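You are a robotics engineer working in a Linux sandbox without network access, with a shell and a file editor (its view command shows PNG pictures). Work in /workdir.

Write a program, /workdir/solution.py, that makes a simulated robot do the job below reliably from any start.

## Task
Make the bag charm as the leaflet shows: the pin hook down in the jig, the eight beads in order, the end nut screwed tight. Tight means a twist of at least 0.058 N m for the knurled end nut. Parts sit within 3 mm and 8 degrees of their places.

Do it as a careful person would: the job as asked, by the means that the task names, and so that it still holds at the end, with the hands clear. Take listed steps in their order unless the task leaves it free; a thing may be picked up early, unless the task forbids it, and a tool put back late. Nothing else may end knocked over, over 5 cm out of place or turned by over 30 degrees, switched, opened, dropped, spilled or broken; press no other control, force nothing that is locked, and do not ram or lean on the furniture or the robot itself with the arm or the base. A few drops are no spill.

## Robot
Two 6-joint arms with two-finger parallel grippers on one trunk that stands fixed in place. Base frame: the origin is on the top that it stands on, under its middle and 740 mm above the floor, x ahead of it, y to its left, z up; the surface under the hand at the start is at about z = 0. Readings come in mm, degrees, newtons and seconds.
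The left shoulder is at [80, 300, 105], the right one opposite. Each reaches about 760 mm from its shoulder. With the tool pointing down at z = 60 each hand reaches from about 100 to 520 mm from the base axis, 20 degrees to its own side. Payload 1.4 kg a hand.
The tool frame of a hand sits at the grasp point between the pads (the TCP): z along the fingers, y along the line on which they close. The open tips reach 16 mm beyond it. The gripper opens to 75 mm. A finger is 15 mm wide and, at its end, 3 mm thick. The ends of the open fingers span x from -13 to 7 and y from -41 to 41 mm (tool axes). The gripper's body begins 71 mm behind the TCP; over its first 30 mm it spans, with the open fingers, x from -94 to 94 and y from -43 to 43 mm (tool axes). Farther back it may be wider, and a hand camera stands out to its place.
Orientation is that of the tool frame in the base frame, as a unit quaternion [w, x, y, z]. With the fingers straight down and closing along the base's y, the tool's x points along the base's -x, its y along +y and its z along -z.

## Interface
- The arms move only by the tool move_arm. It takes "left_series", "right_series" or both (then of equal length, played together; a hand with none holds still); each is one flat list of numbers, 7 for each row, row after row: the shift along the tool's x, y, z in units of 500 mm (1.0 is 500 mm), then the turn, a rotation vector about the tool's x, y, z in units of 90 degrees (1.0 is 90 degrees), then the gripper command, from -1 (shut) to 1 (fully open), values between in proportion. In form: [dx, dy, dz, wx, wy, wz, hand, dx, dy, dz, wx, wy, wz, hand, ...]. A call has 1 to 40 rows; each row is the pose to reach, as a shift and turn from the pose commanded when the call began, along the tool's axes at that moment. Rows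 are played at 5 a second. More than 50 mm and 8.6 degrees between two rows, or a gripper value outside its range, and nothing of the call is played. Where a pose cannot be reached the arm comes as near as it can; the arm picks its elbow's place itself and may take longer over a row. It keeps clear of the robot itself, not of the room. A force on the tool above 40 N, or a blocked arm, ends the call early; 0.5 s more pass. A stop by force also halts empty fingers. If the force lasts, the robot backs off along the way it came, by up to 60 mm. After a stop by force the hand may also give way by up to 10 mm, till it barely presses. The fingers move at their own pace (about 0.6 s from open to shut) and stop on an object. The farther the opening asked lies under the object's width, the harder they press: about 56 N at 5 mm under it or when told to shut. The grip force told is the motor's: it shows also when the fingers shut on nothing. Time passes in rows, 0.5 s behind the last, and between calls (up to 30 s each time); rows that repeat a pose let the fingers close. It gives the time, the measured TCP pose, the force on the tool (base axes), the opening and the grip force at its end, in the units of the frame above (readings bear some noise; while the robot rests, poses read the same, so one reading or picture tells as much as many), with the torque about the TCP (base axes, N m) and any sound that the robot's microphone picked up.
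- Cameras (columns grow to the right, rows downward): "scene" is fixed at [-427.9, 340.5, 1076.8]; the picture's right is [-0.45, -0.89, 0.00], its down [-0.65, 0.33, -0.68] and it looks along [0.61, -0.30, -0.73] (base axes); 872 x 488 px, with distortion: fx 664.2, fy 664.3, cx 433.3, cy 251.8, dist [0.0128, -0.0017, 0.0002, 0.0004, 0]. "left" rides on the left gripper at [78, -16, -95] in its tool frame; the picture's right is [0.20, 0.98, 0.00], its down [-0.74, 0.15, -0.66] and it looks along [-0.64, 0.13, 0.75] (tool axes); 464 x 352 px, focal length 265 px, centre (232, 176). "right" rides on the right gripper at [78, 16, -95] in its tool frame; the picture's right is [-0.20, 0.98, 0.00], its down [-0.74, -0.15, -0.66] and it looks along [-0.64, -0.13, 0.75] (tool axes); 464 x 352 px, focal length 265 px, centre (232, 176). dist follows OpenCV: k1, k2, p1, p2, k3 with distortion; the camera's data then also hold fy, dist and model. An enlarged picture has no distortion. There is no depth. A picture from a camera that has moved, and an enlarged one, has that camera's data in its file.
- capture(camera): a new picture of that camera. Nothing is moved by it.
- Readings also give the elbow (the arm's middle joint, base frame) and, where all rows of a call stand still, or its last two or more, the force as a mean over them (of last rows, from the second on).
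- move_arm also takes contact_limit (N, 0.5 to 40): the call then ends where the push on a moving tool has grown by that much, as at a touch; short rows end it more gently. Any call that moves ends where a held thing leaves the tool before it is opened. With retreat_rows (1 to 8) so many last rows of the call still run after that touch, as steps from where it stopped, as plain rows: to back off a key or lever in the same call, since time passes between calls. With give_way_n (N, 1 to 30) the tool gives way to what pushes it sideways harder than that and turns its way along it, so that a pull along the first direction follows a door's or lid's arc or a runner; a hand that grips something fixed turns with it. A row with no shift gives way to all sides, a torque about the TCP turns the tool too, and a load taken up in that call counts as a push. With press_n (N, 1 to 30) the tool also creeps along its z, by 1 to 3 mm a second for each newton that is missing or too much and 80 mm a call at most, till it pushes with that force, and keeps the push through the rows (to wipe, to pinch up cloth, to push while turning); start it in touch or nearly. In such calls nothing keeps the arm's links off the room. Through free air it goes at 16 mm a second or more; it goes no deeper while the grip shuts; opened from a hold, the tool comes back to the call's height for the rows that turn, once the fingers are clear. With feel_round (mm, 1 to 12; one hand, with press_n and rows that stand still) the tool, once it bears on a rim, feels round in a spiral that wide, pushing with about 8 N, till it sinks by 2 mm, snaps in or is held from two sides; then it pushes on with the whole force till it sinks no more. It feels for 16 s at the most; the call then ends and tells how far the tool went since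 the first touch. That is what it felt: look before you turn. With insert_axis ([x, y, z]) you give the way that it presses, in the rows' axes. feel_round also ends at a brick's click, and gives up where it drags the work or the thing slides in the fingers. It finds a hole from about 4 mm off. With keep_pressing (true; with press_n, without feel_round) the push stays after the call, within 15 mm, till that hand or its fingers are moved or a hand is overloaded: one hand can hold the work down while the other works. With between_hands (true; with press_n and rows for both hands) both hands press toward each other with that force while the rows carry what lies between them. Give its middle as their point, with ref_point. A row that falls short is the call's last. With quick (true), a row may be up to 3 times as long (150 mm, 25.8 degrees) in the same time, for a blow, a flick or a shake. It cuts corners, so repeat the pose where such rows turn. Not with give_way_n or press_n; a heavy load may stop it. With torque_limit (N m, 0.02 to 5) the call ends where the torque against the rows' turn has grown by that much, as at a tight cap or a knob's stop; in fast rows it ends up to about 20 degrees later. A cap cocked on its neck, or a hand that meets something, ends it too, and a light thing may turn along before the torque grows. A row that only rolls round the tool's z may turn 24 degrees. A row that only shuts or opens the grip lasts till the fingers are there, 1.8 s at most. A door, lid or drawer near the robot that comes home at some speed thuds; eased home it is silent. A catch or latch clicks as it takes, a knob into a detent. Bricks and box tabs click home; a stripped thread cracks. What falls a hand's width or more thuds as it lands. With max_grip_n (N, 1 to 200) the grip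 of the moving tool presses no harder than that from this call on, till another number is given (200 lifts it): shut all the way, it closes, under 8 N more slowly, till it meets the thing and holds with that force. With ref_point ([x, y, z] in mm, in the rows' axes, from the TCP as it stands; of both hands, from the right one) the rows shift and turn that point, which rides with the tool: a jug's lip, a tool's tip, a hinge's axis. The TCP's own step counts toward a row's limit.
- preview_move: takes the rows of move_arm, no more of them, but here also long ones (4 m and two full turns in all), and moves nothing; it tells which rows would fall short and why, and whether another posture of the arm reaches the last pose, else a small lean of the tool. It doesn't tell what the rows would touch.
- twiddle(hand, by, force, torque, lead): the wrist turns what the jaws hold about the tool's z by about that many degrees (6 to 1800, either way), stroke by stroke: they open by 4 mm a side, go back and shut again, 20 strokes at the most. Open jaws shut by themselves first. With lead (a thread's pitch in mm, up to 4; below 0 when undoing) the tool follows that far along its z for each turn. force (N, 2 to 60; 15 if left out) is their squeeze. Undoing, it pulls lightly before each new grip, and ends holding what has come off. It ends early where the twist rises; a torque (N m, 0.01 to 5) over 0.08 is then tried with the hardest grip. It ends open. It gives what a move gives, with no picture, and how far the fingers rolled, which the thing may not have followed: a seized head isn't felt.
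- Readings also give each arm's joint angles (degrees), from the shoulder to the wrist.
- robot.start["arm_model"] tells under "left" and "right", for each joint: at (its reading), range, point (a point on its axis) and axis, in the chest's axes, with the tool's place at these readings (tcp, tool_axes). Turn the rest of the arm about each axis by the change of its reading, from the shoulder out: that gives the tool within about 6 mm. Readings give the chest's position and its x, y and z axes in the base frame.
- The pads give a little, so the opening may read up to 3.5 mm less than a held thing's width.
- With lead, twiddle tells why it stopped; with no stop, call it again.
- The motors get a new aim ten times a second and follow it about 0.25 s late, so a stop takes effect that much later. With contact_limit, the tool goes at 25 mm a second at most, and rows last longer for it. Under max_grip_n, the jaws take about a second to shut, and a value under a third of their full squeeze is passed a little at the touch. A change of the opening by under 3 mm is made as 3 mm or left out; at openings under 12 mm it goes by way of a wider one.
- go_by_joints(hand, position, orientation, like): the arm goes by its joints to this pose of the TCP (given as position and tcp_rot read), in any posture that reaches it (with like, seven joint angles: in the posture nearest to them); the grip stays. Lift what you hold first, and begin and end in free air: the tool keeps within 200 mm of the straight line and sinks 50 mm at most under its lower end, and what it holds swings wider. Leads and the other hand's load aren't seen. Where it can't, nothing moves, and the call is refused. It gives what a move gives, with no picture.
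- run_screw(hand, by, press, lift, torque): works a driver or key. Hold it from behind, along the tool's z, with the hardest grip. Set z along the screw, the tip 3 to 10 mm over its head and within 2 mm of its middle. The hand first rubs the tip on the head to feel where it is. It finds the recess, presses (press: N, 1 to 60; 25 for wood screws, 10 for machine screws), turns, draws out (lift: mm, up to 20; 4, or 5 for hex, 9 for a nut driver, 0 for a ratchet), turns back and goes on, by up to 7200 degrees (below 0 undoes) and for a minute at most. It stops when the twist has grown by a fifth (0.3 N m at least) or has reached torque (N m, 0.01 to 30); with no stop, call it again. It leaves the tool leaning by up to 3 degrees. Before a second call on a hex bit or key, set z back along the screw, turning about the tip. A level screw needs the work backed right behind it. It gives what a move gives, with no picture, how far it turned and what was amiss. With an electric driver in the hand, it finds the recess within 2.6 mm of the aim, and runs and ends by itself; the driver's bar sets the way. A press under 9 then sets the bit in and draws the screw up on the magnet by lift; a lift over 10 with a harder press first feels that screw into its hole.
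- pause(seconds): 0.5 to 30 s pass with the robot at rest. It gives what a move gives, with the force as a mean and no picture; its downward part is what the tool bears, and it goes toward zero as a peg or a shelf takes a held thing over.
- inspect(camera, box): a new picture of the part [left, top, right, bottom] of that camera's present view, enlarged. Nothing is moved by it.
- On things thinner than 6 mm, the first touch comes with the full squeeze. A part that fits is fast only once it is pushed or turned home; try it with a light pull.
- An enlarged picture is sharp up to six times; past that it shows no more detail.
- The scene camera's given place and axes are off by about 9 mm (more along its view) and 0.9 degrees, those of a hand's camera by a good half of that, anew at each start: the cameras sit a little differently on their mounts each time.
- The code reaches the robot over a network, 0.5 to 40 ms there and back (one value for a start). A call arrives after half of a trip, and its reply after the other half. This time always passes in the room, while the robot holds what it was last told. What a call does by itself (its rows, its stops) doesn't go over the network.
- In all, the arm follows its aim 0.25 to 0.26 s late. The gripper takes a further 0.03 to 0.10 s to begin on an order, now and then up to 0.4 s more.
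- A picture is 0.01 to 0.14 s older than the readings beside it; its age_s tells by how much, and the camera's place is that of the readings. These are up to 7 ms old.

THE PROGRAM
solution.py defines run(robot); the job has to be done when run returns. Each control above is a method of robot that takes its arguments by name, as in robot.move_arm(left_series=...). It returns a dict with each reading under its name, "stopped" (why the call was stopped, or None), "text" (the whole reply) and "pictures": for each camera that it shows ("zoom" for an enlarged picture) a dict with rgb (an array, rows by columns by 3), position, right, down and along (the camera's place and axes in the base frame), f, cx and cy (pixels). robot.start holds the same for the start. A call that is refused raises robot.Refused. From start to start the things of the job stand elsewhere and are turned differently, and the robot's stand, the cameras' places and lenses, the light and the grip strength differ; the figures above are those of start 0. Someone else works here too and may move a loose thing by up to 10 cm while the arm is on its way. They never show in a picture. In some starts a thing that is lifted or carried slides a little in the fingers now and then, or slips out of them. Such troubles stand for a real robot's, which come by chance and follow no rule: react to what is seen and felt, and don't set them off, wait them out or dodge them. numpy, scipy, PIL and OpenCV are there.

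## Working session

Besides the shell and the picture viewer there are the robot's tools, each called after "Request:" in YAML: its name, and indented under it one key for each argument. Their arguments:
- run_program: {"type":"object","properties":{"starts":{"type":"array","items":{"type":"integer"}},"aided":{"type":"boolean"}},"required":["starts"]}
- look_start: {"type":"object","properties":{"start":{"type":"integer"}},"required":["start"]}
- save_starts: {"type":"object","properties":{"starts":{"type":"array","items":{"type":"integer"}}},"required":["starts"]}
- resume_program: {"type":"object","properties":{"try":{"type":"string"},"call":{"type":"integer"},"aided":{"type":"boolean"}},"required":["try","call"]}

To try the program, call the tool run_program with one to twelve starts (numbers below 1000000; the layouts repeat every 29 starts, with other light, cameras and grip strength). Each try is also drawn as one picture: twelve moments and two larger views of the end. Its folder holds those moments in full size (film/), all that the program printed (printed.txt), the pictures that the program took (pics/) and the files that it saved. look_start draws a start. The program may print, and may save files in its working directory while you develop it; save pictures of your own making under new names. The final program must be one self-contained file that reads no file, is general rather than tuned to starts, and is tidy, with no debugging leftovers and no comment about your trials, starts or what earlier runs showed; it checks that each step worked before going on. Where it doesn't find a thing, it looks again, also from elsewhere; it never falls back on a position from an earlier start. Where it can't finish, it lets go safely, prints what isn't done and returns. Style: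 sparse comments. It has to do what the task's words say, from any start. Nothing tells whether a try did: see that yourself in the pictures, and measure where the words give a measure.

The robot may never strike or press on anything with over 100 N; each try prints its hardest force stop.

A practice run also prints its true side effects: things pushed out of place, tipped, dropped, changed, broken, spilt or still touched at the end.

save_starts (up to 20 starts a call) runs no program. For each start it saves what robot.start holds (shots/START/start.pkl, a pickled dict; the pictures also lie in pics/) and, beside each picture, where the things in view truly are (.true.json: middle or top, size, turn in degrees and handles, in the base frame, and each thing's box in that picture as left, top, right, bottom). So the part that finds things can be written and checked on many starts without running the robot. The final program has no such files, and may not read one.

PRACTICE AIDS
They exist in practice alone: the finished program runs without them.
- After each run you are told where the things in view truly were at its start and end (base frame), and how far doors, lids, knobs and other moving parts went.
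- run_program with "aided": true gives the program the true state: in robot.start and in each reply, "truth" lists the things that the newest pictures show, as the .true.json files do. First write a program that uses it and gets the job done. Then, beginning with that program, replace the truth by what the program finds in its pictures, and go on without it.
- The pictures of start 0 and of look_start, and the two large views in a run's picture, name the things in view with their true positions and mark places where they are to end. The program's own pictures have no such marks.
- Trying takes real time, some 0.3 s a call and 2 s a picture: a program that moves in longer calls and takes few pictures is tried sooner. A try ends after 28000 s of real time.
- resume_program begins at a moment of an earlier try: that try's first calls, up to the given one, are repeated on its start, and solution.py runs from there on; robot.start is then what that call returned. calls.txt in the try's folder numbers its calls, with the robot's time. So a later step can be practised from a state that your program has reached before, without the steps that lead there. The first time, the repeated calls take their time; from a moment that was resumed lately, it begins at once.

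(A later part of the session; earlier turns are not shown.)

```bash
cd /workdir && cat src/scene.py src/plan.py
```

```text
# --------------------------------------------------------------- the bench

class Part:
    def __init__(self, kind, pose):
        self.kind, (self.p, self.R) = kind, pose
        self.placed = False

    @property
    def pose(self):
        return self.p, self.R

    def spheres(self):
        return np.array([[0, 0, 0, 0.6 * max(self.kind.width, self.kind.height)]])

    def distance(self, points):
        x, y, z = np.moveaxis((points - self.p) @ self.R, -1, 0)
        half = self.kind.width / 2
        if self.kind.square:
            return to_box(np.stack([x, y, z], -1), 0, 0.0, half)
        d = np.stack([np.hypot(x, y) - half + 2, np.abs(z) - self.kind.height / 2 + 2], -1)
        return norm(np.maximum(d, 0)) + np.minimum(d.max(-1), 0) - 2


class Pin(Part):
    def __init__(self, pose):
        super().__init__(PIN, pose)

    def spheres(self):
        return np.array([(0, 0, z, 9) for z in np.arange(-19, PIN_TIP, 16)])

    def at(self, z):
        return self.p + z * self.R[:, 2]

    def distance(self, points):
        hook = to_box((points - self.p) @ self.R, -12.5 * UP, 0.0, np.array([8.8, 6, 15.5]))
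        return np.minimum(hook, to_rod(points, self.p, self.at(PIN_TIP), 1.5))


def to_fixture(points, pose, boxes):
    """Distance to boxes (x, y, half length, half width, height) that stand on the table."""
    local = (points - pose[0]) @ pose[1]
    return np.min([to_box(local, np.array([x, y, 0]), 0.0, np.array(half)) for x, y, *half in boxes], 0)


BOARD_BOXES = [(0, 0, 85, 60, 10)] + [(x, y, 1.5, 1.5, 16) for x in (-55, 0, 55) for y in (-30, 30)]
CLUTTER_TOP = 85.0
WALL = 535.0        # how far behind the jig the wall runs, on the leaflet's side
JIG_BOXES = [(0, 0, 40, 25, JIG_TOP), (0, 0, 62, 13, 3), (-51, 0, 5, 5, 6), (51, 0, 5, 5, 6)]
REST_BOXES = [(0, 0, 65, 20, 6), (-50, 0, 5, 20, 25), (50, 0, 5, 20, 25)]


def coarse_spheres(side, q):
    centres, radii = arm_spheres(*chain(side, q), hand_spheres(side, 75))
    keep = (radii > 8) | (np.arange(len(radii)) % 5 == 0)
    return centres[..., keep, :], radii[keep]


def leeway(arm, q, other=None, daring=0.0):
    """How far the arm is from where the robot's own guard, going by the motors' angles, would halt it."""
    centres, radii = coarse_spheres(arm.side, q)
    hand, reach = centres[..., :-10, :], radii[:-10] - daring
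    gaps = [to_rod(centres, *post) - radii - 16 for post in POSTS[:2]] + [to_feet(hand) - reach - 16]
    gaps += [to_rod(hand, *post) - reach - 28 for post in POSTS[2:]]
    gaps.append((norm(hand[..., None, :] - centres[..., None, -3:, :]) - radii[-3:]).min(-1) - reach - 10)
    column = shoulder(arm.side) * [1, -1, 1]
    gaps.append(to_rod(centres, column, column + 180 * UP, 40) - radii - 48)
    if other:
        others, sizes = coarse_spheres(other.side, other.joints)
        gaps.append((norm(centres[..., None, :] - others) - sizes).min(-1) - radii - 52)
    return np.concatenate(gaps, -1).min(-1)


class Bench:
    """The cameras, the arms and what is known of the things on the table."""

    def __init__(self, robot):
        self.robot = robot
        self.arms = {side: Arm(robot, side) for side in SIDE}
        self.scene = FixedCamera(robot.start["pictures"]["scene"])
        self.cameras = [self.scene] + list(self.arms.values())
        self.tables = {}
        for camera in self.cameras:
            self.note_table(camera, robot.start["pictures"][camera.side]["rgb"])
        self.leaflet, self.leaflet_doubt = None, 70.0
        self.boards, self.jig, self.rest, self.clutter = [], None, None, None
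        self.pin, self.parts, self.views = None, [], []
        self.grasp, self.tight, self.daring = None, False, 0.0
        self.setbacks, self.rng = 0, np.random.default_rng(0)

    def whim(self, count=None):
        """Noise on merits that grows with the setbacks in a step, so that it is not tried the same way again."""
        return self.rng.normal(0, 0.08 * min(max(self.setbacks - 1, 0), 4), count)

    def other(self, arm):
        return self.arms["left" if arm.side == "right" else "right"]

    def add(self, part):
        if part.kind is PIN:
            self.pin = part
        else:
            self.parts.append(part)

    def remove(self, part):
        self.pin = None if part is self.pin else self.pin
        self.parts = [other for other in self.parts if other is not part]

    def charm(self):
        """The parts that are in place, from the pin up."""
        return [part for part in [self.pin] + self.parts if part is not None and part.placed]

    def stack_top(self):
        """How far up the pin the beads reach."""
        return COLLAR + sum(part.kind.height for part in self.charm()[1:] if part.kind is not NUT)

    def note_table(self, camera, rgb):
        colour = table_colour(rgb)
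        if colour is not None:
            self.tables.setdefault(camera.side, []).append(colour)

    def make_view(self, camera, picture):
        seen = self.tables.get(camera.side) or sum(self.tables.values(), [])
        view = View(camera, picture, np.median(seen, 0))
        view.hands = [(arm, view.joints if arm is camera else arm.joints, arm.opening) for arm in self.arms.values()]
        view.update()
        return view

    def capture(self, camera):
        picture = self.robot.capture(camera=camera.side)["pictures"][camera.side]
        self.note_table(camera, picture["rgb"])
        return self.make_view(camera, picture)

    def zoom(self, camera, uv, factor):
        size = np.array(self.robot.start["pictures"][camera.side]["rgb"].shape[1::-1])
        half = size / (2 * np.clip(factor, 1, 6))
        uv = np.clip(uv, half, size - half)
        box = np.r_[uv - half, uv + half].round(2).tolist()
        return self.make_view(camera, self.robot.inspect(camera=camera.side, box=box)["pictures"]["zoom"])

    def close_up(self, camera, place, radius):
        """An enlarged picture of what lies within radius of a place."""
        picture = self.robot.start["pictures"][camera.side]
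        eye, axes = camera.camera_pose(camera.joints)
        v = (place - eye) @ axes
        uv = v[:2] / v[2] * picture["f"] + [picture["cx"], picture["cy"]]
        return self.zoom(camera, uv, len(picture["rgb"]) / 2 / (radius * picture["f"] * norm(v) / v[2] ** 2))

    def hidden(self, view):
        """The pixels in which the robot or the leaflet may show."""
        mask = paint_hull(view, leaflet_points(*self.leaflet, self.leaflet_doubt / 2))
        for arm, q, opening in view.hands:
            mask |= paint_spheres(view, *arm.spheres(q, opening))
        for a, b, radius in POSTS:
            mask |= paint_spheres(view, np.linspace(a, b, int(norm(b - a) / 25) + 2), np.full(99, radius))
        if view.camera is self.scene:
            dark = cv2.blur(view.rgb[..., 0], (5, 5)) < 0.6 * np.exp(view.table[0])
            size = int(view.f / 35)
            mask |= cv2.dilate(cv2.erode(dark.astype(np.uint8), np.ones((size, size))), np.ones((2 * size,) * 2)) > 0
        return mask

    def fixtures(self):
        found = [(board, BOARD_BOXES) for board in self.boards] + [(self.jig, JIG_BOXES), (self.rest, REST_BOXES)]
        return [(pose, boxes) for pose, boxes in found if pose is not None]

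    def ground(self, p):
        """The level of what lies under a point."""
        under = [boxes[0][4] for pose, boxes in self.fixtures() if to_fixture(p * [1, 1, 0], pose, boxes[:1]) < 0]
        return max(under, default=0.0)

    def distance(self, points, without=()):
        """From points to the nearest thing that is not an arm."""
        foot, yaw = self.leaflet
        slide = spin(2, yaw) @ X * self.leaflet_doubt
        d = [to_leaflet(points, foot + s * slide, yaw) - self.leaflet_doubt / 4 for s in (-1, 1)]
        d = np.min(d + [to_feet(points), points[..., 2] - (CLUTTER_TOP if self.clutter is None else 0)], 0)
        if self.jig is not None:
            centre, R = self.jig
            d = np.minimum(d, WALL - (points - centre) @ R[:, 1] * np.sign((foot - centre) @ R[:, 1]))
        low = points[..., 2] < 90
        for pose, boxes in self.fixtures():
            if not any(pose is thing for thing in without):
                near = low & (norm(points - pose[0]) < 190)
                d[near] = np.minimum(d[near], to_fixture(points[near], pose, boxes))
        if self.clutter is not None and not any(self.clutter is thing for thing in without):
            d = np.minimum(d, np.hypot(Mosaic.at(self.clutter, points), np.maximum(points[..., 2] - CLUTTER_TOP, 0)))
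        for thing in self.parts + [self.pin]:
            if thing is not None and not any(thing is other for other in without):
                near = norm(points - thing.p) < (260 if thing is self.pin else 90)
                d[near] = np.minimum(d[near], thing.distance(points[near]))
        return d

    def clearance(self, arm, q, opening=None, without=()):
        """The least gap between the arm and anything else: as it is, or empty at the given opening."""
        if opening is None:
            hand = np.r_[hand_spheres(arm.side, max(arm.opening, arm.grip)), arm.load]
        else:
            hand = hand_spheres(arm.side, opening)
        centres, radii = arm_spheres(*arm.links(q), hand)
        room = (self.distance(centres[..., :-3, :], without) - 1.15 * radii[:-3]).min(-1)
        other = None if any(self.other(arm) is thing for thing in without) else self.other(arm)
        if other:
            bulky = (radii > 8) | (np.arange(len(radii)) % 5 == 0)
            room = np.minimum(room, (self.to_arm(other, centres[..., bulky, :]) - radii[bulky]).min(-1) - 15)
        for refused in arm.refused:
            room = np.minimum(room, 8 * (np.abs(q - refused).max(-1) / DEG - 4))
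        return np.minimum(room, 4 * leeway(arm, q, other, self.daring))

    def to_arm(self, arm, points, q=None):
        centres, radii = arm.spheres(arm.joints if q is None else q, arm.opening)
        bulky = (radii > 5) | (np.arange(len(radii)) % 5 == 0)
        return (norm(points[..., None, :] - centres[bulky]) - radii[bulky]).min(-1)

    def sight(self, eyes, target, arms, without=(), skip=5.0):
        """How clear the lines from eyes to the target are: the least gap beside them, per distance from it."""
        steps = skip + np.array([0, 3, 7, 12, 20, 30, 45, 60, 80, 100, 125, 150, 180, 220, 270, 330, 400, 480])
        steps = np.minimum(steps, norm(eyes - target)[..., None] - 40)
        points = target + unit(eyes - target)[..., None, :] * steps[..., None]
        gaps = np.min([self.distance(points, without)] + [self.to_arm(arm, points) for arm in arms], 0)
        return (gaps / np.minimum(steps, 60)).min(-1)

    def make_room(self, arm, q, margin):
        """Parks the other arm if it is in the way of these joint angles, or of any in a row of them."""
        if (self.clearance(arm, q) < np.minimum(self.clearance(arm, q, without=[self.other(arm)]), margin)).any():
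            self.park(self.other(arm), q)

    def travel(self, arm, q, margin=22.0, **options):
        """Takes the arm to these joint angles; the other arm gives way if it has to."""
        self.make_room(arm, q, margin)
        try:
            path = find_path(arm.joints, q, lambda qs: self.clearance(arm, qs), margin)
        except Trouble:
            self.park(self.other(arm), q)
            path = find_path(arm.joints, q, lambda qs: self.clearance(arm, qs), margin / 2)
        arm.follow(path[1:], **options)

    def polar_pose(self, arm, inward, radius, height, swing, tilt):
        """Joints for a pose given about the shoulder (degrees), drawn in until it is clear; or None."""
        direction = -SIDE[arm.side] * inward * DEG
        radii = np.arange(radius, 130, -20.0)
        points = shoulder(arm.side) * [1, 1, 0] + radii[:, None] * (spin(2, direction) @ X) + height * UP
        q, room = arm.reach(points, orient(direction - SIDE[arm.side] * swing * DEG, tilt * DEG))
        good = np.flatnonzero((room > 4) & (self.clearance(arm, q) > 18))
        return q[good[0]] if len(good) else None

    def park(self, arm, others_goal=None):
        """Folds the arm beside its foot, or else stretches it away, clear of where the other arm is to go."""
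        other = self.other(arm)
        goals = np.reshape([] if others_goal is None else others_goal, (-1, 6))
        for radius, inward in itertools.product((190, 370), (-60, -80, -30, 0, 30, 60, -110, 90)):
            q = self.polar_pose(arm, inward, radius, 190, 0, 15 if radius < 300 else 25)
            if q is None:
                continue
            centres, radii = arm.spheres(q, arm.opening)
            if all((self.to_arm(other, centres, goal) - radii).min() > 65 for goal in goals):
                if np.abs(q - arm.joints).max() > 3 * DEG:
                    arm.follow(find_path(arm.joints, q, lambda qs: self.clearance(arm, qs), 22)[1:])
                return
        if len(goals) and leeway(other, goals, arm, self.daring).min() < min(-10, leeway(other, goals, None, self.daring).min()):
            other.refused.append(goals[-1])
            raise Trouble("the arms are in each other's way")

    def viewpoint(self, arm, target, merit, ranges, without, skip):
        """The merit of the best place for the arm's camera, how clear the sight is there, and its joint angles."""
        heading, tilt, far = grid(np.arange(0, 360, 10) * DEG, np.arange(-20, 75, 10) * DEG, ranges)
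        R, other = orient(heading, tilt), self.other(arm)
        busy = len(other.load) > 0
        place, axes = arm.camera_in_tool()
        way = R @ unit(axes @ [0, -0.15, 1])
        eye = target - far[:, None] * way
        q, room = arm.reach(eye - R @ place, R)
        keep = (room > 6) & ((eye - R @ place)[:, 2] > 60)
        keep[keep] = self.clearance(arm, q[keep], 75, [] if busy else [other]) > 22
        if not keep.any():
            return -np.inf, -1, None
        q, eye, far, way = q[keep], eye[keep], far[keep], way[keep]
        clear = np.minimum(self.sight(eye, target, [other] * busy, without, skip), 0.15)
        score = merit(-way) + 8 * clear - far / 700 - 0.15 * np.abs(q - arm.joints).max(1) + self.whim(len(q))
        return score.max(), clear[score.argmax()], q[score.argmax()]

    def look(self, target, merit, ranges=(190, 240, 300, 370), without=(), skip=5.0):
        """Points an empty hand's camera at the target from the direction with most merit; gives that arm."""
        options = {}
        for arm in sorted(self.arms.values(), key=lambda arm: abs(norm((target - shoulder(arm.side))[:2]) - 300)):
            if not len(arm.load) and all(clear < 0.1 for _, clear, _ in options.values()):
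                options[arm] = self.viewpoint(arm, target, merit, ranges, without, skip)
        arm = max(options, key=lambda arm: options[arm][0])
        (_, clear, q), other = options[arm], self.other(arm)
        if q is None:
            raise Trouble("no place to look from")
        if self.sight(arm.camera_pose(q)[0], target, [other], without, skip) < clear - 0.01:
            self.park(other, q)
        if np.abs(q - arm.joints).max() > 4 * DEG or arm.grip < 70:
            self.travel(arm, q, grip=75)
        return arm


# ---------------------------------------------------------------- planning

LIFT, RETREAT = 50.0, 40.0


class Grasp:
    """How an arm holds a part: the part's place and axes in the tool's axes."""

    def __init__(self, arm, part, p, R, width, opening):
        self.arm, self.part, self.p, self.R = arm, part, p, R
        self.width, self.opening, self.home = width, opening, None

    def tool(self, p, R):
        """The tool's pose that gives the part this pose."""
        R = R @ self.R.T
        return p - R @ self.p, R

    def held(self):
        p, R = self.arm.pose
        return p + R @ self.p, R @ self.R

    def note(self, p, R):
        """Takes this as the part's present pose."""
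        place, axes = self.arm.pose
        self.p, self.R = (p - place) @ axes, axes.T @ R
        spheres = self.part.spheres()
        self.arm.load = np.c_[self.p + spheres[:, :3] @ self.R.T, spheres[:, 3]]

    def bring(self, p, R, **options):
        return self.arm.go(*self.tool(p, R), **options)


def ways_to_take(part, anyhow):
    """Tool axes in the part's axes, the point on its axis to grip and the width there.

    Taken anyhow, it may be held by its ends, or by a hand that is rolled to reach far.
    """
    kind, tilts = part.kind, np.arange(-180, 180, 5) * DEG
    if kind is PIN:
        around, tilt, station = grid(np.arange(0, 360, 10) * DEG, tilts, [36.0, 50, 65, 80, 95])
        return orient(around, tilt), station, np.full(len(tilt), kind.width)
    axes = orient(*grid(np.arange(0, 360, 90 if kind.square else 10) * DEG, tilts))
    if anyhow and not kind.square:
        heading, tilt, roll = grid(np.arange(-90, 90, 5) * DEG, np.array([47.5, 50]) * DEG, np.array([-30, -20, 20, 30]) * DEG)
        axes = np.r_[axes, part.R.T @ orient(heading, tilt) @ spin(2, roll)]
    by_ends = np.reshape([spin(0, s * np.pi / 2) @ orient(0.0, tilts) for s in (-1, 1) if anyhow], (-1, 3, 3))
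    widths = np.r_[np.full(len(axes), kind.width), np.full(len(by_ends), kind.height)]
    return np.r_[axes, by_ends], np.zeros(len(widths)), widths


def lift_from(arm, p):
    """The way up from a place; at arm's length it slants inward, beside the arm's foot outward."""
    outward = (p - shoulder(arm.side)) * [1, 1, 0]
    return LIFT * UP + unit(outward) * np.interp(norm(outward), [70, 130, 610, 810], [20, 0, 0, -100])[..., None]


def grasps(bench, arm, part, anyhow, without):
    """The ways in which the arm can take the part where it lies, with their merits."""
    axes, station, width = ways_to_take(part, anyhow)
    way, depth = grid(np.flatnonzero((part.R @ axes)[:, 2, 2] < (-0.62 if anyhow else -0.67)), [9.0, 11, 12.5, 14, 14.8])
    R = part.R @ axes[way]
    point = np.c_[np.where(R[:, 2, 0] > 0.3, -1.5, np.interp(depth, [9, 15], [-1.5, 1.5])), 0 * depth, depth]
    hold = point - station[way, None] * axes[way, 2]
    p = part.p - np.einsum("nij,nj->ni", R, hold)
    up = lift_from(arm, p)
    q, room = arm.reach(np.array([p, p - 15 * R[..., 2], p - LIFT * R[..., 2], p + 0.3 * up, p + up]), R)
    room, gap, play = room.min(0), np.zeros(len(p)), np.zeros(len(p))
    without = [part, bench.other(arm), *without]
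    deepest = np.full(len(axes), np.inf)
    for size, deep in itertools.product(np.unique(width), np.unique(depth)):
        test = np.flatnonzero((room > 4) & (width[way] == size) & (depth == deep) & (deepest[way] > deep - 2.2))
        for slack in (5.0, 9.0, 16.0):
            found = bench.clearance(arm, q[0, test], size + slack + 3, without)
            test, found = test[found > 1], found[found > 1]
            clear = bench.clearance(arm, q[1:, test], size + slack + 3, without).min(0) > 2
            test = test[clear]
            gap[test], play[test] = found[clear], slack
        deepest[way[test]] = np.minimum(deepest[way[test]], deep)
    merit = (0.2 * np.minimum(gap, 4) + 0.08 * play + 0.03 * np.minimum(room, 25) - 0.25 * np.maximum(depth - 10, 0)
             - 0.01 * station[way] - 2 * np.abs(R[:, 2, 1]))
    merit[play > 0] += 0.08 * np.minimum(leeway(arm, q[0, play > 0]), 15)
    return [(merit[i], Grasp(arm, part, hold[i], axes[way[i]].T, width[way[i]], width[way[i]] + play[i]))
            for i in np.flatnonzero(play > 0)]


def placing(bench, grasp, axes, places, need, merit=0.0):
    """The best of these axes for taking the part down through the places, the first `need` at least.

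    Gives its merit, the axes, the first place and the last clear one; or None.
    A part that is already held gets by with less room.
    """
    arm = grasp.arm
    least_room, least_gap = (1.5, -0.5) if len(arm.load) else (5, 1.5)
    places = np.broadcast_to(places, (len(axes),) + np.shape(places)[-2:])
    p, R = grasp.tool(places, axes[:, None])
    q, room = arm.reach(p, R)
    room = np.minimum.accumulate(np.minimum(room, arm.reach(p[:, -1:] - RETREAT * R[..., 2], R)[1] + 3), 1)
    merit = merit + 0.03 * np.minimum(room[:, need - 1], 25) + 0.2 * np.minimum(room[:, need - 1] - 5, 0)
    merit += bench.whim(len(merit))
    rows = np.flatnonzero((room[:, need - 1] > least_room) & (merit > -5))
    rows = rows[np.argsort(-merit[rows])[:24]]
    gap = np.minimum.accumulate(bench.clearance(arm, q[rows], grasp.width + 10, [grasp.part, bench.other(arm)]), 1)
    count = np.maximum(np.sum((gap > 1.5) & (room[rows] > 5), 1), need)
    options = [(merit[i] + 0.005 * norm(places[i, n - 1] - places[i, 0]) + 0.1 * min(clear, 5),
                axes[i], places[i, 0], places[i, n - 1])
               for i, n, clear in zip(rows, count, gap[:, need - 1]) if clear > least_gap]
    return max(options, key=lambda option: option[0], default=None)


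def plan(bench, part, goal, anyhow=False, without=()):
    """The best grasp from which goal(grasp) finds a placing, or None."""
    best = {}
    for arm in bench.arms.values():
        for merit, grasp in grasps(bench, arm, part, anyhow, without):
            pose = np.r_[grasp.R[:, 2], grasp.R[:, 0] if part.kind is PIN else [], grasp.p @ grasp.R[:, 2] // 15]
            key = arm, tuple(np.round(pose if part.kind is PIN else pose[:3], 2))
            if key not in best or merit > best[key][0]:
                best[key] = merit, grasp
    leaning = {arm: 3 * bench.whim() for arm in bench.arms.values()}
    options = [(merit + found[0] + leaning[grasp.arm], grasp)
               for merit, grasp in best.values() for found in [goal(grasp)] if found]
    return max(options, key=lambda option: option[0], default=(0, None))[1]


def into_jig(bench):
    centre, R = bench.jig
    places = centre + (JIG_TOP + np.array([[50], [35], [15], [0]])) * UP
    return lambda grasp: placing(bench, grasp, R @ spin(2, [0, np.pi]), places, 4)


def slant_merit(grasp):
    return -1.5 * np.abs(grasp.R[0, 2] * np.sign(grasp.R[2, 2]) - 0.45)


def onto_pin(bench, kind, seat):
    """The goal of a bead whose middle is to come to this height on the pin."""
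    axes = bench.jig[1] @ spin(2, np.arange(0, 360, 90 if kind.square else 10) * DEG)
    axes = np.r_[axes, axes @ spin(0, np.pi)]
    heights = np.arange(seat, PIN_TIP + kind.height / 2 + 32, 6.0)[::-1]
    need = np.sum(heights > PIN_TIP - kind.height / 2 - 10)
    places = bench.pin.p + heights[:, None] * bench.pin.R[:, 2]
    return lambda grasp: placing(bench, grasp, axes, places, need, slant_merit(grasp))


def clear_turns(bench, grasp, place):
    """The longest clockwise row of yaws that a part held upright can take at a place and above it."""
    arm, yaws = grasp.arm, np.arange(0, -720, -5) * DEG
    q, room = arm.reach(*grasp.tool(place + np.array([[[0]], [[15]], [[32]]]) * UP, spin(2, yaws[:72])))
    good = (room > 5).all(0)
    if good.any():
        good[good] = bench.clearance(arm, q[:, good], grasp.opening, [grasp.part, bench.pin, bench.other(arm)]).min(0) > 1.5
    rows = ndimage.label(np.tile(good, 2))[0]
    yaws = yaws[rows == np.bincount(rows, rows > 0).argmax()] if good.any() else yaws[:0]
    return yaws[max(0, len(yaws) - 29) // 2:][:29]


def onto_thread(bench, place):
    """The goal of the nut: over the pin, with room to turn it clockwise."""
    def goal(grasp):
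        yaws = clear_turns(bench, grasp, place)
        return (len(yaws) / 20 + slant_merit(grasp), spin(2, yaws[1]), place + 30 * UP, place) if len(yaws) > 8 else None
    return goal


def crown_grasp(bench, part, place):
    """A grasp of the charm's top at a place that leaves room to turn, and its yaws."""
    options = [Grasp(arm, part, 13.3 * UP, orient(0.0, tilt * DEG).T, part.kind.width, 26.0)
               for tilt in (30, 25, 35, 40) for arm in bench.arms.values()]
    options = [(grasp, clear_turns(bench, grasp, place)) for grasp in options]
    grasp, yaws = max(options, key=lambda option: min(len(option[1]), 22))
    if len(yaws) < 9:
        raise Trouble("there is no room at the top of the charm")
    return grasp, yaws


def free_spot(bench, arm, part):
    inward, radius = grid(np.arange(-40, 100, 5) * DEG, np.arange(220, 400, 20.0))
    spots = shoulder(arm.side) * [1, 1, 0] + radius[:, None] * (spin(2, -SIDE[arm.side] * inward) @ X)
    radii = np.arange(0, 130 if part.kind is PIN else 80, 12)
    heights = bench.distance(spots[:, None, None] + np.array([ring(r, 24, 24) for r in radii]), [part]).min(2)
    return spots[np.argmax(np.cumprod(heights > 22, 1).sum(1) - norm(spots - bench.jig[0]) / 200)]


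def handy_way(bench, arm, spot, part):
    """The direction in which a part lies best at a spot: away from the arm, or for the pin one that lets it reach the jig."""
    outward = unit((spot - shoulder(arm.side)) * [1, 1, 0])
    for angle in (90, -90, 125, -125, 0, 180) if part.kind is PIN else ():
        way = spin(2, -SIDE[arm.side] * angle * DEG) @ outward
        if plan(bench, Pin(lying_pin(spot + 4.5 * UP, way, np.pi / 2)), into_jig(bench), without=[part]):
            return way, 1.0
    return outward, 0.2 if part.kind is PIN else 1.0


def onto_table(bench, part):
    """The goal of a part that is put down in a free place, upright or lying so that it can be taken well."""
    spots = {arm: free_spot(bench, arm, part) for arm in bench.arms.values()}
    ways = {arm: handy_way(bench, arm, spot, part) for arm, spot in spots.items()}
    heading, tilt = grid(np.arange(0, 360, 15) * DEG, np.arange(-45, 46, 5) * DEG)
    kind, is_pin = part.kind, part.kind is PIN

    def goal(grasp):
        axes, (way, worth) = orient(heading, tilt) @ grasp.R, ways[grasp.arm]
        if 0.1 < abs(grasp.R[1, 2]) < 0.9 and not is_pin:
            axes = np.r_[axes, spin(2, np.unique(heading)) @ part.R]
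        axis = axes[..., 2]
        slant, along = np.arccos(np.clip(axis[:, 2], -1, 1)) / DEG, unit(axis[:, :2]) @ way[:2]
        if kind.name not in ("nut", "pin"):
            slant, along = np.minimum(slant, 180 - slant), np.abs(along)
        merit = np.select([slant < (0 if is_pin else 16), np.abs(slant - 90) < (3 if is_pin else 31), slant > 170],
                          [4 - slant / 10, 2 * worth * along - np.abs(slant - 90) / 20, -9.0 if is_pin else -3.0], -9.0)
        low = np.full(len(axes), 7.5) if is_pin else -(axes[:, 2] @ kind.shape.points.T).min(1)
        places = spots[grasp.arm] - 60 * is_pin * axis[:, None] + (low[:, None] + [LIFT, 20, 6, 3.5, 1.5])[..., None] * UP
        found = placing(bench, grasp, axes, places, 5, merit)
        return placing(bench, grasp, axes, places, 3, merit) if found is None and len(grasp.arm.load) else found
    return goal


def back_home(grasp):
    """The goal of a part that goes back with the hand to where that took it."""
    p, R = grasp.home
    place = p + R @ grasp.p
    return 0.0, R @ grasp.R, place + lift_from(grasp.arm, p), place + UP
```

```bash
cd /workdir && cat src/dev.py src/full.py; cat tmp/sum.sh; cat tmp/ed.py; cat tmp/resume.py; cat tmp/ds.py
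```

```text
# ---- development helpers
import pickle, time, traceback, base64, zlib, sys, os
np.set_printoptions(precision=2, suppress=True, linewidth=200)
LOG = []
OUT = open('out.txt', 'w', buffering=1)
T0 = time.time()
CALLS = [0]
def say(*a): print('%4.0f c%d' % (time.time() - T0, CALLS[0]), *a, file=OUT)
def caller(skip=('make_view', 'logged_view', 'zoom', 'close_up', 'capture', '<listcomp>', '<genexpr>', 'caller')):
    f = sys._getframe(1)
    while f.f_code.co_name in skip: f = f.f_back
    return f.f_code.co_name
_make_view = Bench.make_view
def logged_view(self, camera, picture):
    v = _make_view(self, camera, picture); tag = caller()
    v.entry = dict(tag=tag, side=v.camera.side, png=cv2.imencode('.jpg' if tag == 'gather_views' else '.png', v.rgb)[1], f=v.f, centre=v.centre, joints=v.joints, table=v.table, call=CALLS[0],
                   hands=[(a.side, q, o) for a, q, o in v.hands], marks={}, n=len(LOG))
    LOG.append(v.entry); return v
Bench.make_view = logged_view
def mark(views, shape, fit):
    for v in views:
        if hasattr(v, 'entry'):
            uv = seen_edges(v, shape, fit.pose)[1]; old = v.entry['marks'].get(id(shape))
            if old is None or len(views) > 1 or fit.evidence >= old[2]: v.entry['marks'][id(shape)] = (uv.astype(np.float32), fit.score, fit.evidence if len(views) == 1 else 1e9)
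_fit = Fit.__init__
def logged_fit(self, views, shape, *a, **k):
    _fit(self, views, shape, *a, **k); mark(views, shape, self)
Fit.__init__ = logged_fit
def state(b):
    return dict(errors=[c.errors for c in b.cameras], leaflet=b.leaflet, doubt=b.leaflet_doubt, boards=b.boards, jig=b.jig, rest=b.rest, more=dict(clutter=b.clutter, tight=b.tight), tables=b.tables,
                parts=[(p.kind.name, p.p, p.R) for p in b.parts], flags=[{k: v for k, v in vars(p).items() if k not in ('kind', 'p', 'R')} for p in b.parts],
                pin=None if b.pin is None else b.pin.pose, pinflags=None if b.pin is None else {k: v for k, v in vars(b.pin).items() if k not in ('kind', 'p', 'R')},
                arms={s: (a.aim, a.grip, a.reading and {k: v for k, v in a.reading.items() if k not in ('pictures', 'truth')}) for s, a in b.arms.items()}, call=CALLS[0])
POINTS = []
def checkpoint(b, name): POINTS.append((name, pickle.loads(pickle.dumps(state(b))))); say('checkpoint', name)
def dump(b, **k):
    pickle.dump(dict(log=LOG, start={k: v for k, v in b.robot.start.items() if k != 'truth'}, state=state(b), points=POINTS, **k), open('log.pkl', 'wb'))
TRUTH = []
class Proxy:
    def __init__(self, robot, start=None):
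        self.real, self.start, self.Refused = robot, start or robot.start, robot.Refused
    def __getattr__(self, name):
        def call(**k):
            CALLS[0] += 1
            r = getattr(self.real, name)(**k)
            if r.get('truth'): TRUTH[:] = r['truth']
            odd = [l for l in r.get('text', '').split('\n') if l.strip() and not l.startswith(('time', 'left_', 'right_', 'chest', 'left joints', 'right joints'))]
            if odd and name not in ('inspect', 'capture'):
                say('   TEXT', name, ' | '.join(odd)[:500])
                if 'reach' in r['text'] or 'leant' in r['text']: say('     AT', [(s, r[s + '_position'], r[s + '_tcp_rot']) for s in SIDE])
            return r
        return call
def brief(x):
    if isinstance(x, Part): return '%s@%s z%s' % (x.kind.name if x.kind else 'pin', x.p.round(1), x.R[:, 2].round(2))
    if isinstance(x, Kind): return x.name
    if isinstance(x, Arm): return x.side
    if isinstance(x, Fit): return 'fit(%s z%s s%.2f e%.0f sh%.2f)' % (x.p.round(1), x.R[:, 2].round(2), x.score, x.evidence, x.shown)
    if isinstance(x, View): return 'v%d' % x.entry['n'] if hasattr(x, 'entry') else 'view'
    if isinstance(x, np.ndarray): return str(x.round(2)) if x.size < 8 else 'arr'
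    if isinstance(x, (str, bool, int, type(None))): return str(x)
    if isinstance(x, float): return '%.2f' % x
    if isinstance(x, (list, tuple)): return '(' + ','.join(map(brief, x[:4])) + ')' if len(x) < 5 else '[%d]' % len(x)
    if type(x).__name__ == 'Grasp': return 'grasp(%s hp%s axis%s open%.0f)' % (x.arm.side, x.p.round(1), x.R[:, 2].round(2), x.opening)
    return ''
DEPTH = [0]
def trace_calls(*names):
    def wrap_(fn):
        def traced(*a, **k):
            DEPTH[0] += 1; pad = ' ' * DEPTH[0]; head = fn.__name__ + '(' + ' '.join(filter(None, map(brief, a))) + ')'
            try: r = fn(*a, **k); say(pad + head, '->', brief(r)); return r
            except Trouble as e: say(pad + head, 'TROUBLE', e); raise
            except Exception as e: say(pad + head, 'TROUBLE BUG', traceback.format_exc()[-900:]); raise
            finally: DEPTH[0] -= 1
        return traced
    for n in names:
        if '.' in n: c, m = n.split('.'); setattr(globals()[c], m, wrap_(getattr(globals()[c], m)))
        else: globals()[n] = wrap_(globals()[n])
STRAYS = []
_play = Arm.play
def logged_play(self, joints, *a, **k):
    why = _play(self, joints, *a, **k); p, R = self.read_pose()
    off, ang = norm(p - self.aim[0]), norm(rotvec(R.T @ self.aim[1])) / DEG
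    if (off > 8 or ang > 2.5) and STRAYS.append(0) is None and len(STRAYS) < 12: say('   STRAYED %s %.1f mm %.1f deg rows %d' % (self.side, off, ang, len(joints)), self.joints / DEG, self.aimed_joints / DEG)
    return why
Arm.play = logged_play
def restore(b, S):
    for c, e in zip(b.cameras, S['errors']): c.errors = e
    b.leaflet, b.leaflet_doubt, b.boards, b.jig, b.rest, b.tables = [S[k] for k in ('leaflet', 'doubt', 'boards', 'jig', 'rest', 'tables')]
    b.parts = [Part(KINDS[k], (p, R)) for k, p, R in S['parts']]
    for p, f in zip(b.parts, S['flags']): vars(p).update(f)
    b.pin = None if S['pin'] is None else Pin(S['pin'])
    if b.pin: vars(b.pin).update(S['pinflags'])
    for s, a in b.arms.items(): a.aim, a.grip, a.reading = S['arms'][s]
    vars(b).update(S.get('more', {}))
def dev_bench(robot):
    if 'RESUME' not in globals(): return Bench(Proxy(robot))
    D = pickle.loads(zlib.decompress(base64.b64decode(RESUME)))
    for p in D['start']['pictures'].values(): p['rgb'] = np.zeros(p['rgb'], np.uint8)
    b = Bench(Proxy(robot, D['start'])); restore(b, D['state']); CALLS[0] = D['state']['call']
    for a in b.arms.values():
        a.reading = robot.start if 'left_position' in robot.start else a.reading
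        if a.strayed(6): a.aim = a.read_pose()
    return b
trace_calls('hunt','find_part','find_pin','examine','examine_pin','plan','take','carry','put_down','measure','align','refit','confirm','lower','beside_pin','spot_held',
            'stance','straighten','nudge','square_up','grip_nut','handy_way','restage','nut_gap','sound_out','sweep','let_go','recover','crown_grasp','Bench.park')
_go=Arm.go
def logged_go(self,p,R=None,**k):
    r=_go(self,p,R,**k); say('      go',self.side,p.round(1),'err',(self.pose[0]-p).round(1),'F',self.reading[self.side+'_force'],'open',self.opening); return r
Arm.go=logged_go
def say_truth(b):
    if not TRUTH or b.jig is None: return
    b.robot.capture(camera='scene')
    say('TRUTH',' | '.join('%s %s y%.0f t%.0f'%(t['name'].split()[0],np.array(t['centre'],int),t['yaw'],t['tilt']) for t in sorted(TRUTH,key=lambda t:t['centre'][2]) if norm((t['centre']-b.jig[0])[:2])<25 and t['name'].split()[0] in('charm','purple','knurled')))
def stepped(fn):
    def step(b,*a):
        say('STEP',fn.__name__,*map(brief,a))
        try: fn(b,*a)
        except Trouble as e: say('MISHAP',fn.__name__,e); raise
        except Exception as e: say('MISHAP BUG',traceback.format_exc()[-1200:]); raise
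        finally: dump(b)
        if fn.__name__=='take_stock': say('jig',b.jig[0],bearing(b.jig[1][:,0])/DEG,'rest',b.rest and b.rest[0],' '.join(map(brief,b.parts)))
        say_truth(b); checkpoint(b,'%s%d'%(fn.__name__,len(b.charm())))
    return step
for n in ('take_stock','stand_pin','thread','start_nut','screw','recover'): globals()[n]=stepped(globals()[n])
_set_grip=Arm.set_grip
def logged_grip(self,o,**k):
    tw=lambda: self.reading[self.side+'_torque'][2]
    before=tw(); r=_set_grip(self,o,**k)
    if sys._getframe(1).f_code.co_name=='screw': say('      TWIST %.2f -> %.2f'%(before,tw()),' '.join('%s%.0f'%(t['name'][0],t['yaw']) for t in TRUTH if t['name'].split()[0] in('charm','purple','knurled')))
    if o==0: say('      shut',self.side,k.get('max_grip_n'),'->',self.opening)
    return r
Arm.set_grip=logged_grip
def run(robot):
    b=dev_bench(robot)
    try: finish(b)
    except Exception as e: say(traceback.format_exc()); print('FAILED',e)
    import resource; say('END rss',resource.getrusage(0).ru_maxrss/1e3,'cpu',time.process_time())
    dump(b)
#!/bin/bash
for d in /workdir/runs/$1_start*; do echo "== ${d##*/}"; grep -h "MISHAP\|BUG\|TRUTH.*purple\|CUBE\|END rss\|TEXT" $d/out.txt | grep -v "torque grew" | cut -c1-${2:-170} | head -${3:-24}; done
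def sub(path, old, new):
    path='/workdir/src/'+path+'.py'
    s=open(path).read(); assert s.count(old)==1,(path,old,s.count(old)); open(path,'w').write(s.replace(old,new))
def replace_def(path, name, new):
    import re
    path='/workdir/src/'+path+'.py'; s=open(path).read()
    m=re.search(r'^( *)(def|class) %s\b.*?\n(?=\n*(\1|)\S|\Z)'%name, s, re.S|re.M); ind=m.group(1)
    lines=s[m.start():].split('\n'); n=1
    while n<len(lines) and (not lines[n].strip() or lines[n].startswith(ind+' ')): n+=1
    while not lines[n-1].strip(): n-=1
    open(path,'w').write(s[:m.start()]+new.strip('\n')+'\n'+'\n'.join(lines[n:]))
# resume.py RUN POINT exp.py : builds solution.py that goes on from a checkpoint
import sys,pickle,glob,zlib,base64,subprocess
run,point,*exps=sys.argv[1:]
path=glob.glob('/workdir/runs/'+run.replace('_','_start'))[0]
D=pickle.load(open(path+'/log.pkl','rb')); S=D['state'] if point=='end' else [s for n,s in D['points'] if n==point][-1]
for p in D['start']['pictures'].values(): p['rgb']=p['rgb'].shape
open('/workdir/tmp/state.py','w').write('RESUME = %r\nPOINT_NAME = %r\n'%(base64.b64encode(zlib.compress(pickle.dumps(dict(start=D['start'],state=S)))),point))
subprocess.run(['./build.sh','solution.py','src/dev.py','tmp/state.py']+exps,cwd='/workdir')
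print(path.split('/')[-1],'call',S['call'])
import sys,pickle,json,time,types,glob;sys.path.insert(0,'/workdir');sys.path.insert(0,'/workdir/tmp')
from tile import tile
from lib import *
import lib
np.set_printoptions(precision=2,suppress=True,linewidth=200)
RUNS={int(r.split('start')[1]):r for r in glob.glob('/workdir/runs/00[78]_start*')}
NAME={'gold':'gold','teal':'teal','white':'white','large':'orange','purple':'purple','knurled':'nut','pink':'pink','green':'green','black':'black'}
def things(s):
    T=[]
    for c in ('scene','left','right'):
        for t in json.load(open(f'/workdir/shots/{s%29}/pics/000_{c}.true.json'))['things']:
            if not any(u['name']==t['name'] and u['centre']==t['centre'] for u in T): T.append(t)
    return T
def truth(s):
    T=things(s)
    return [(NAME[t['name'].split()[0]],np.array(t['centre']),t['tilt'],t['yaw']) for t in T if t['name'].split()[0] in NAME]
def load(s):
    D=pickle.load(open(RUNS[s]+'/log.pkl','rb'))
    b=Bench(types.SimpleNamespace(start=D['start'])); cams={c.side:c for c in b.cameras}; V=[]
    for e in D['log']:
        if e['tag']=='survey': b.note_table(cams[e['side']],cv2.imdecode(e['png'],1))
    for e in D['log']:
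        v=View.__new__(View); v.camera=cams[e['side']]; v.table=np.median(b.tables[e['side']],0); v.rgb=cv2.imdecode(e['png'],1); v.f=e['f']; v.centre=e['centre']; v.size=np.array(v.rgb.shape[1::-1]); v.joints=e['joints']; v.fields={}
        v.hands=[]
        for arm,(c,r) in zip(b.arms.values(),e['arms']):
            op=e.get('opening',75); H=hand_spheres(arm.side,op)[:,:3]; C=c[:len(H)]
            R=Rotation.align_vectors(C-C.mean(0),H-H.mean(0))[0].as_matrix(); p=C.mean(0)-R@H.mean(0)
            v.hands.append((arm,v.joints if arm is v.camera else ik(arm.side,p,R)[0],op))
        v.update(); v.e=e; v.tag=e['tag']; V.append(v)
    b.leaflet,_=find_leaflet([V[0]]); b.leaflet_doubt=30
    return b,V
def draw(v,shape,pose,im=None,col=(0,255,0),k=1):
    if im is None: im=cv2.resize(v.rgb[...,::-1],None,fx=k,fy=k,interpolation=cv2.INTER_CUBIC)
    for u in seen_edges(v,shape,pose)[1]*k: im[int(u[1]):int(u[1])+1+(k>1),int(u[0]):int(u[0])+1+(k>1)]=col
    return im
def crop(im,uv,r,w=200):
    return cv2.resize(cv2.getRectSubPix(im,(int(2*r),int(2*r)),(float(uv[0]),float(uv[1]))),(w,w),interpolation=cv2.INTER_CUBIC)
def rough(s):
    b,V=load(s)
    b.tips=[t for t in [fingertip(v,v.e['s']) for v in V if v.tag=='finger' and v.e['s']] if t]
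    blobs=[(v,k,uv) for v in V if v.tag in('tile','survey') for k,uv,_ in colour_blobs(v,b.hidden(v))]
    beads=calibrate_roughly(b.cameras,blobs,b.tips)
    for v in V: v.update()
    return b,V,beads
def fine(b,V,beads,use_truth=None,dist=False):
    S=[]
    for v in V:
        if v.tag not in('blob','tile'): continue
        for k,m in beads:
            p=m.state[:3]
            if not v.inside(v.project(p),14*v.f/v.depth(p)): continue
            poses=[(p,spin(2,a*DEG)) for a in (np.arange(0,90,10) if k.name in('purple','green') else [0])]
            f=search(v,k.shape,poses,6,[20,20,20,.01,.01,1] if v.tag=='blob' else [5,5,5,.01,.01,1],count=2)
            if f is None or f.score<.35: continue
            s=Sighting(v,m,v.project(f.p),.5,distance=norm(f.p-v.eye) if dist and v.tag=='blob' else None); s.view=v; s.fit=f; s.kind=k; S.append(s)
    for k,m in beads: m.level=rest_level(k,m.state[2]-2); m.doubt=.5
    adjust(b.cameras,S,b.tips)
    for v in V: v.update()
    return S
def cal(s):
    b,V=load(s); C=pickle.load(open(f'/workdir/tmp/cal{s}.pkl','rb'))
    for c,e in zip(b.cameras,C['errors']): c.errors=e
    for v in V: v.update()
    return b,V,C
def load2(run):
    D=pickle.load(open(glob.glob(f'/workdir/runs/{run}')[0]+'/log.pkl','rb')); S=D['state']
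    b=Bench(types.SimpleNamespace(start=D['start'])); cams={c.side:c for c in b.cameras}; V=[]
    for c,e in zip(b.cameras,S['errors']): c.errors=e
    b.leaflet,b.leaflet_doubt,b.boards,b.jig,b.rest,b.tables=[S[k] for k in('leaflet','doubt','boards','jig','rest','tables')]
    b.parts=[Part(KINDS[k],(p,R)) for k,p,R in S['parts']]
    for e in D['log']:
        v=View.__new__(View); v.camera=cams[e['side']]; v.table=e['table']; v.rgb=cv2.imdecode(e['png'],1); v.f=e['f']; v.centre=e['centre']; v.size=np.array(v.rgb.shape[1::-1]); v.joints=e['joints']; v.fields={}
        v.hands=[(cams[s],q,o) for s,q,o in e['hands']]; v.update(); v.e=e; v.tag=e['tag']; V.append(v)
    b.D=D
    return b,V
def bgr(v): return v.rgb[...,::-1].copy()
def restore(b,S):
    for c,e in zip(b.cameras,S['errors']): c.errors=e
    b.leaflet,b.leaflet_doubt,b.boards,b.jig,b.rest,b.tables=[S[k] for k in('leaflet','doubt','boards','jig','rest','tables')]
    b.parts=[Part(KINDS[k],(p,R)) for k,p,R in S['parts']]
    for p,f in zip(b.parts,S['flags']): vars(p).update(f)
    b.pin=None if S['pin'] is None else Pin(S['pin'])
    if b.pin: vars(b.pin).update(S['pinflags'])
    for s,a in b.arms.items(): a.aim,a.grip,a.reading=S['arms'][s]
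    vars(b).update(S.get('more',{}))
def load3(run,point=None):
    D=pickle.load(open(glob.glob('/workdir/runs/'+run.replace('_','_start'))[0]+'/log.pkl','rb'))
    b=Bench(types.SimpleNamespace(start=D['start'])); cams={c.side:c for c in b.cameras}; V=[]
    restore(b,D['state'] if point is None else [s for n,s in D['points'] if n==point][-1])
    for e in D['log']:
        v=View.__new__(View); v.camera=cams[e['side']]; v.table=e['table']; v.rgb=cv2.imdecode(e['png'],1); v.f=e['f']; v.centre=e['centre']; v.size=np.array(v.rgb.shape[1::-1]); v.joints=e['joints']; v.fields={}
        v.hands=[(cams[s],q,o) for s,q,o in e['hands']]; v.update(); v.e=e; v.tag=e['tag']; V.append(v)
    b.D=D
    return b,V
def wides(V): return [v for v in V if v.tag=='scene_tiles'][:9]+[v for v in V if v.tag=='look_round' and v.f<300]
```

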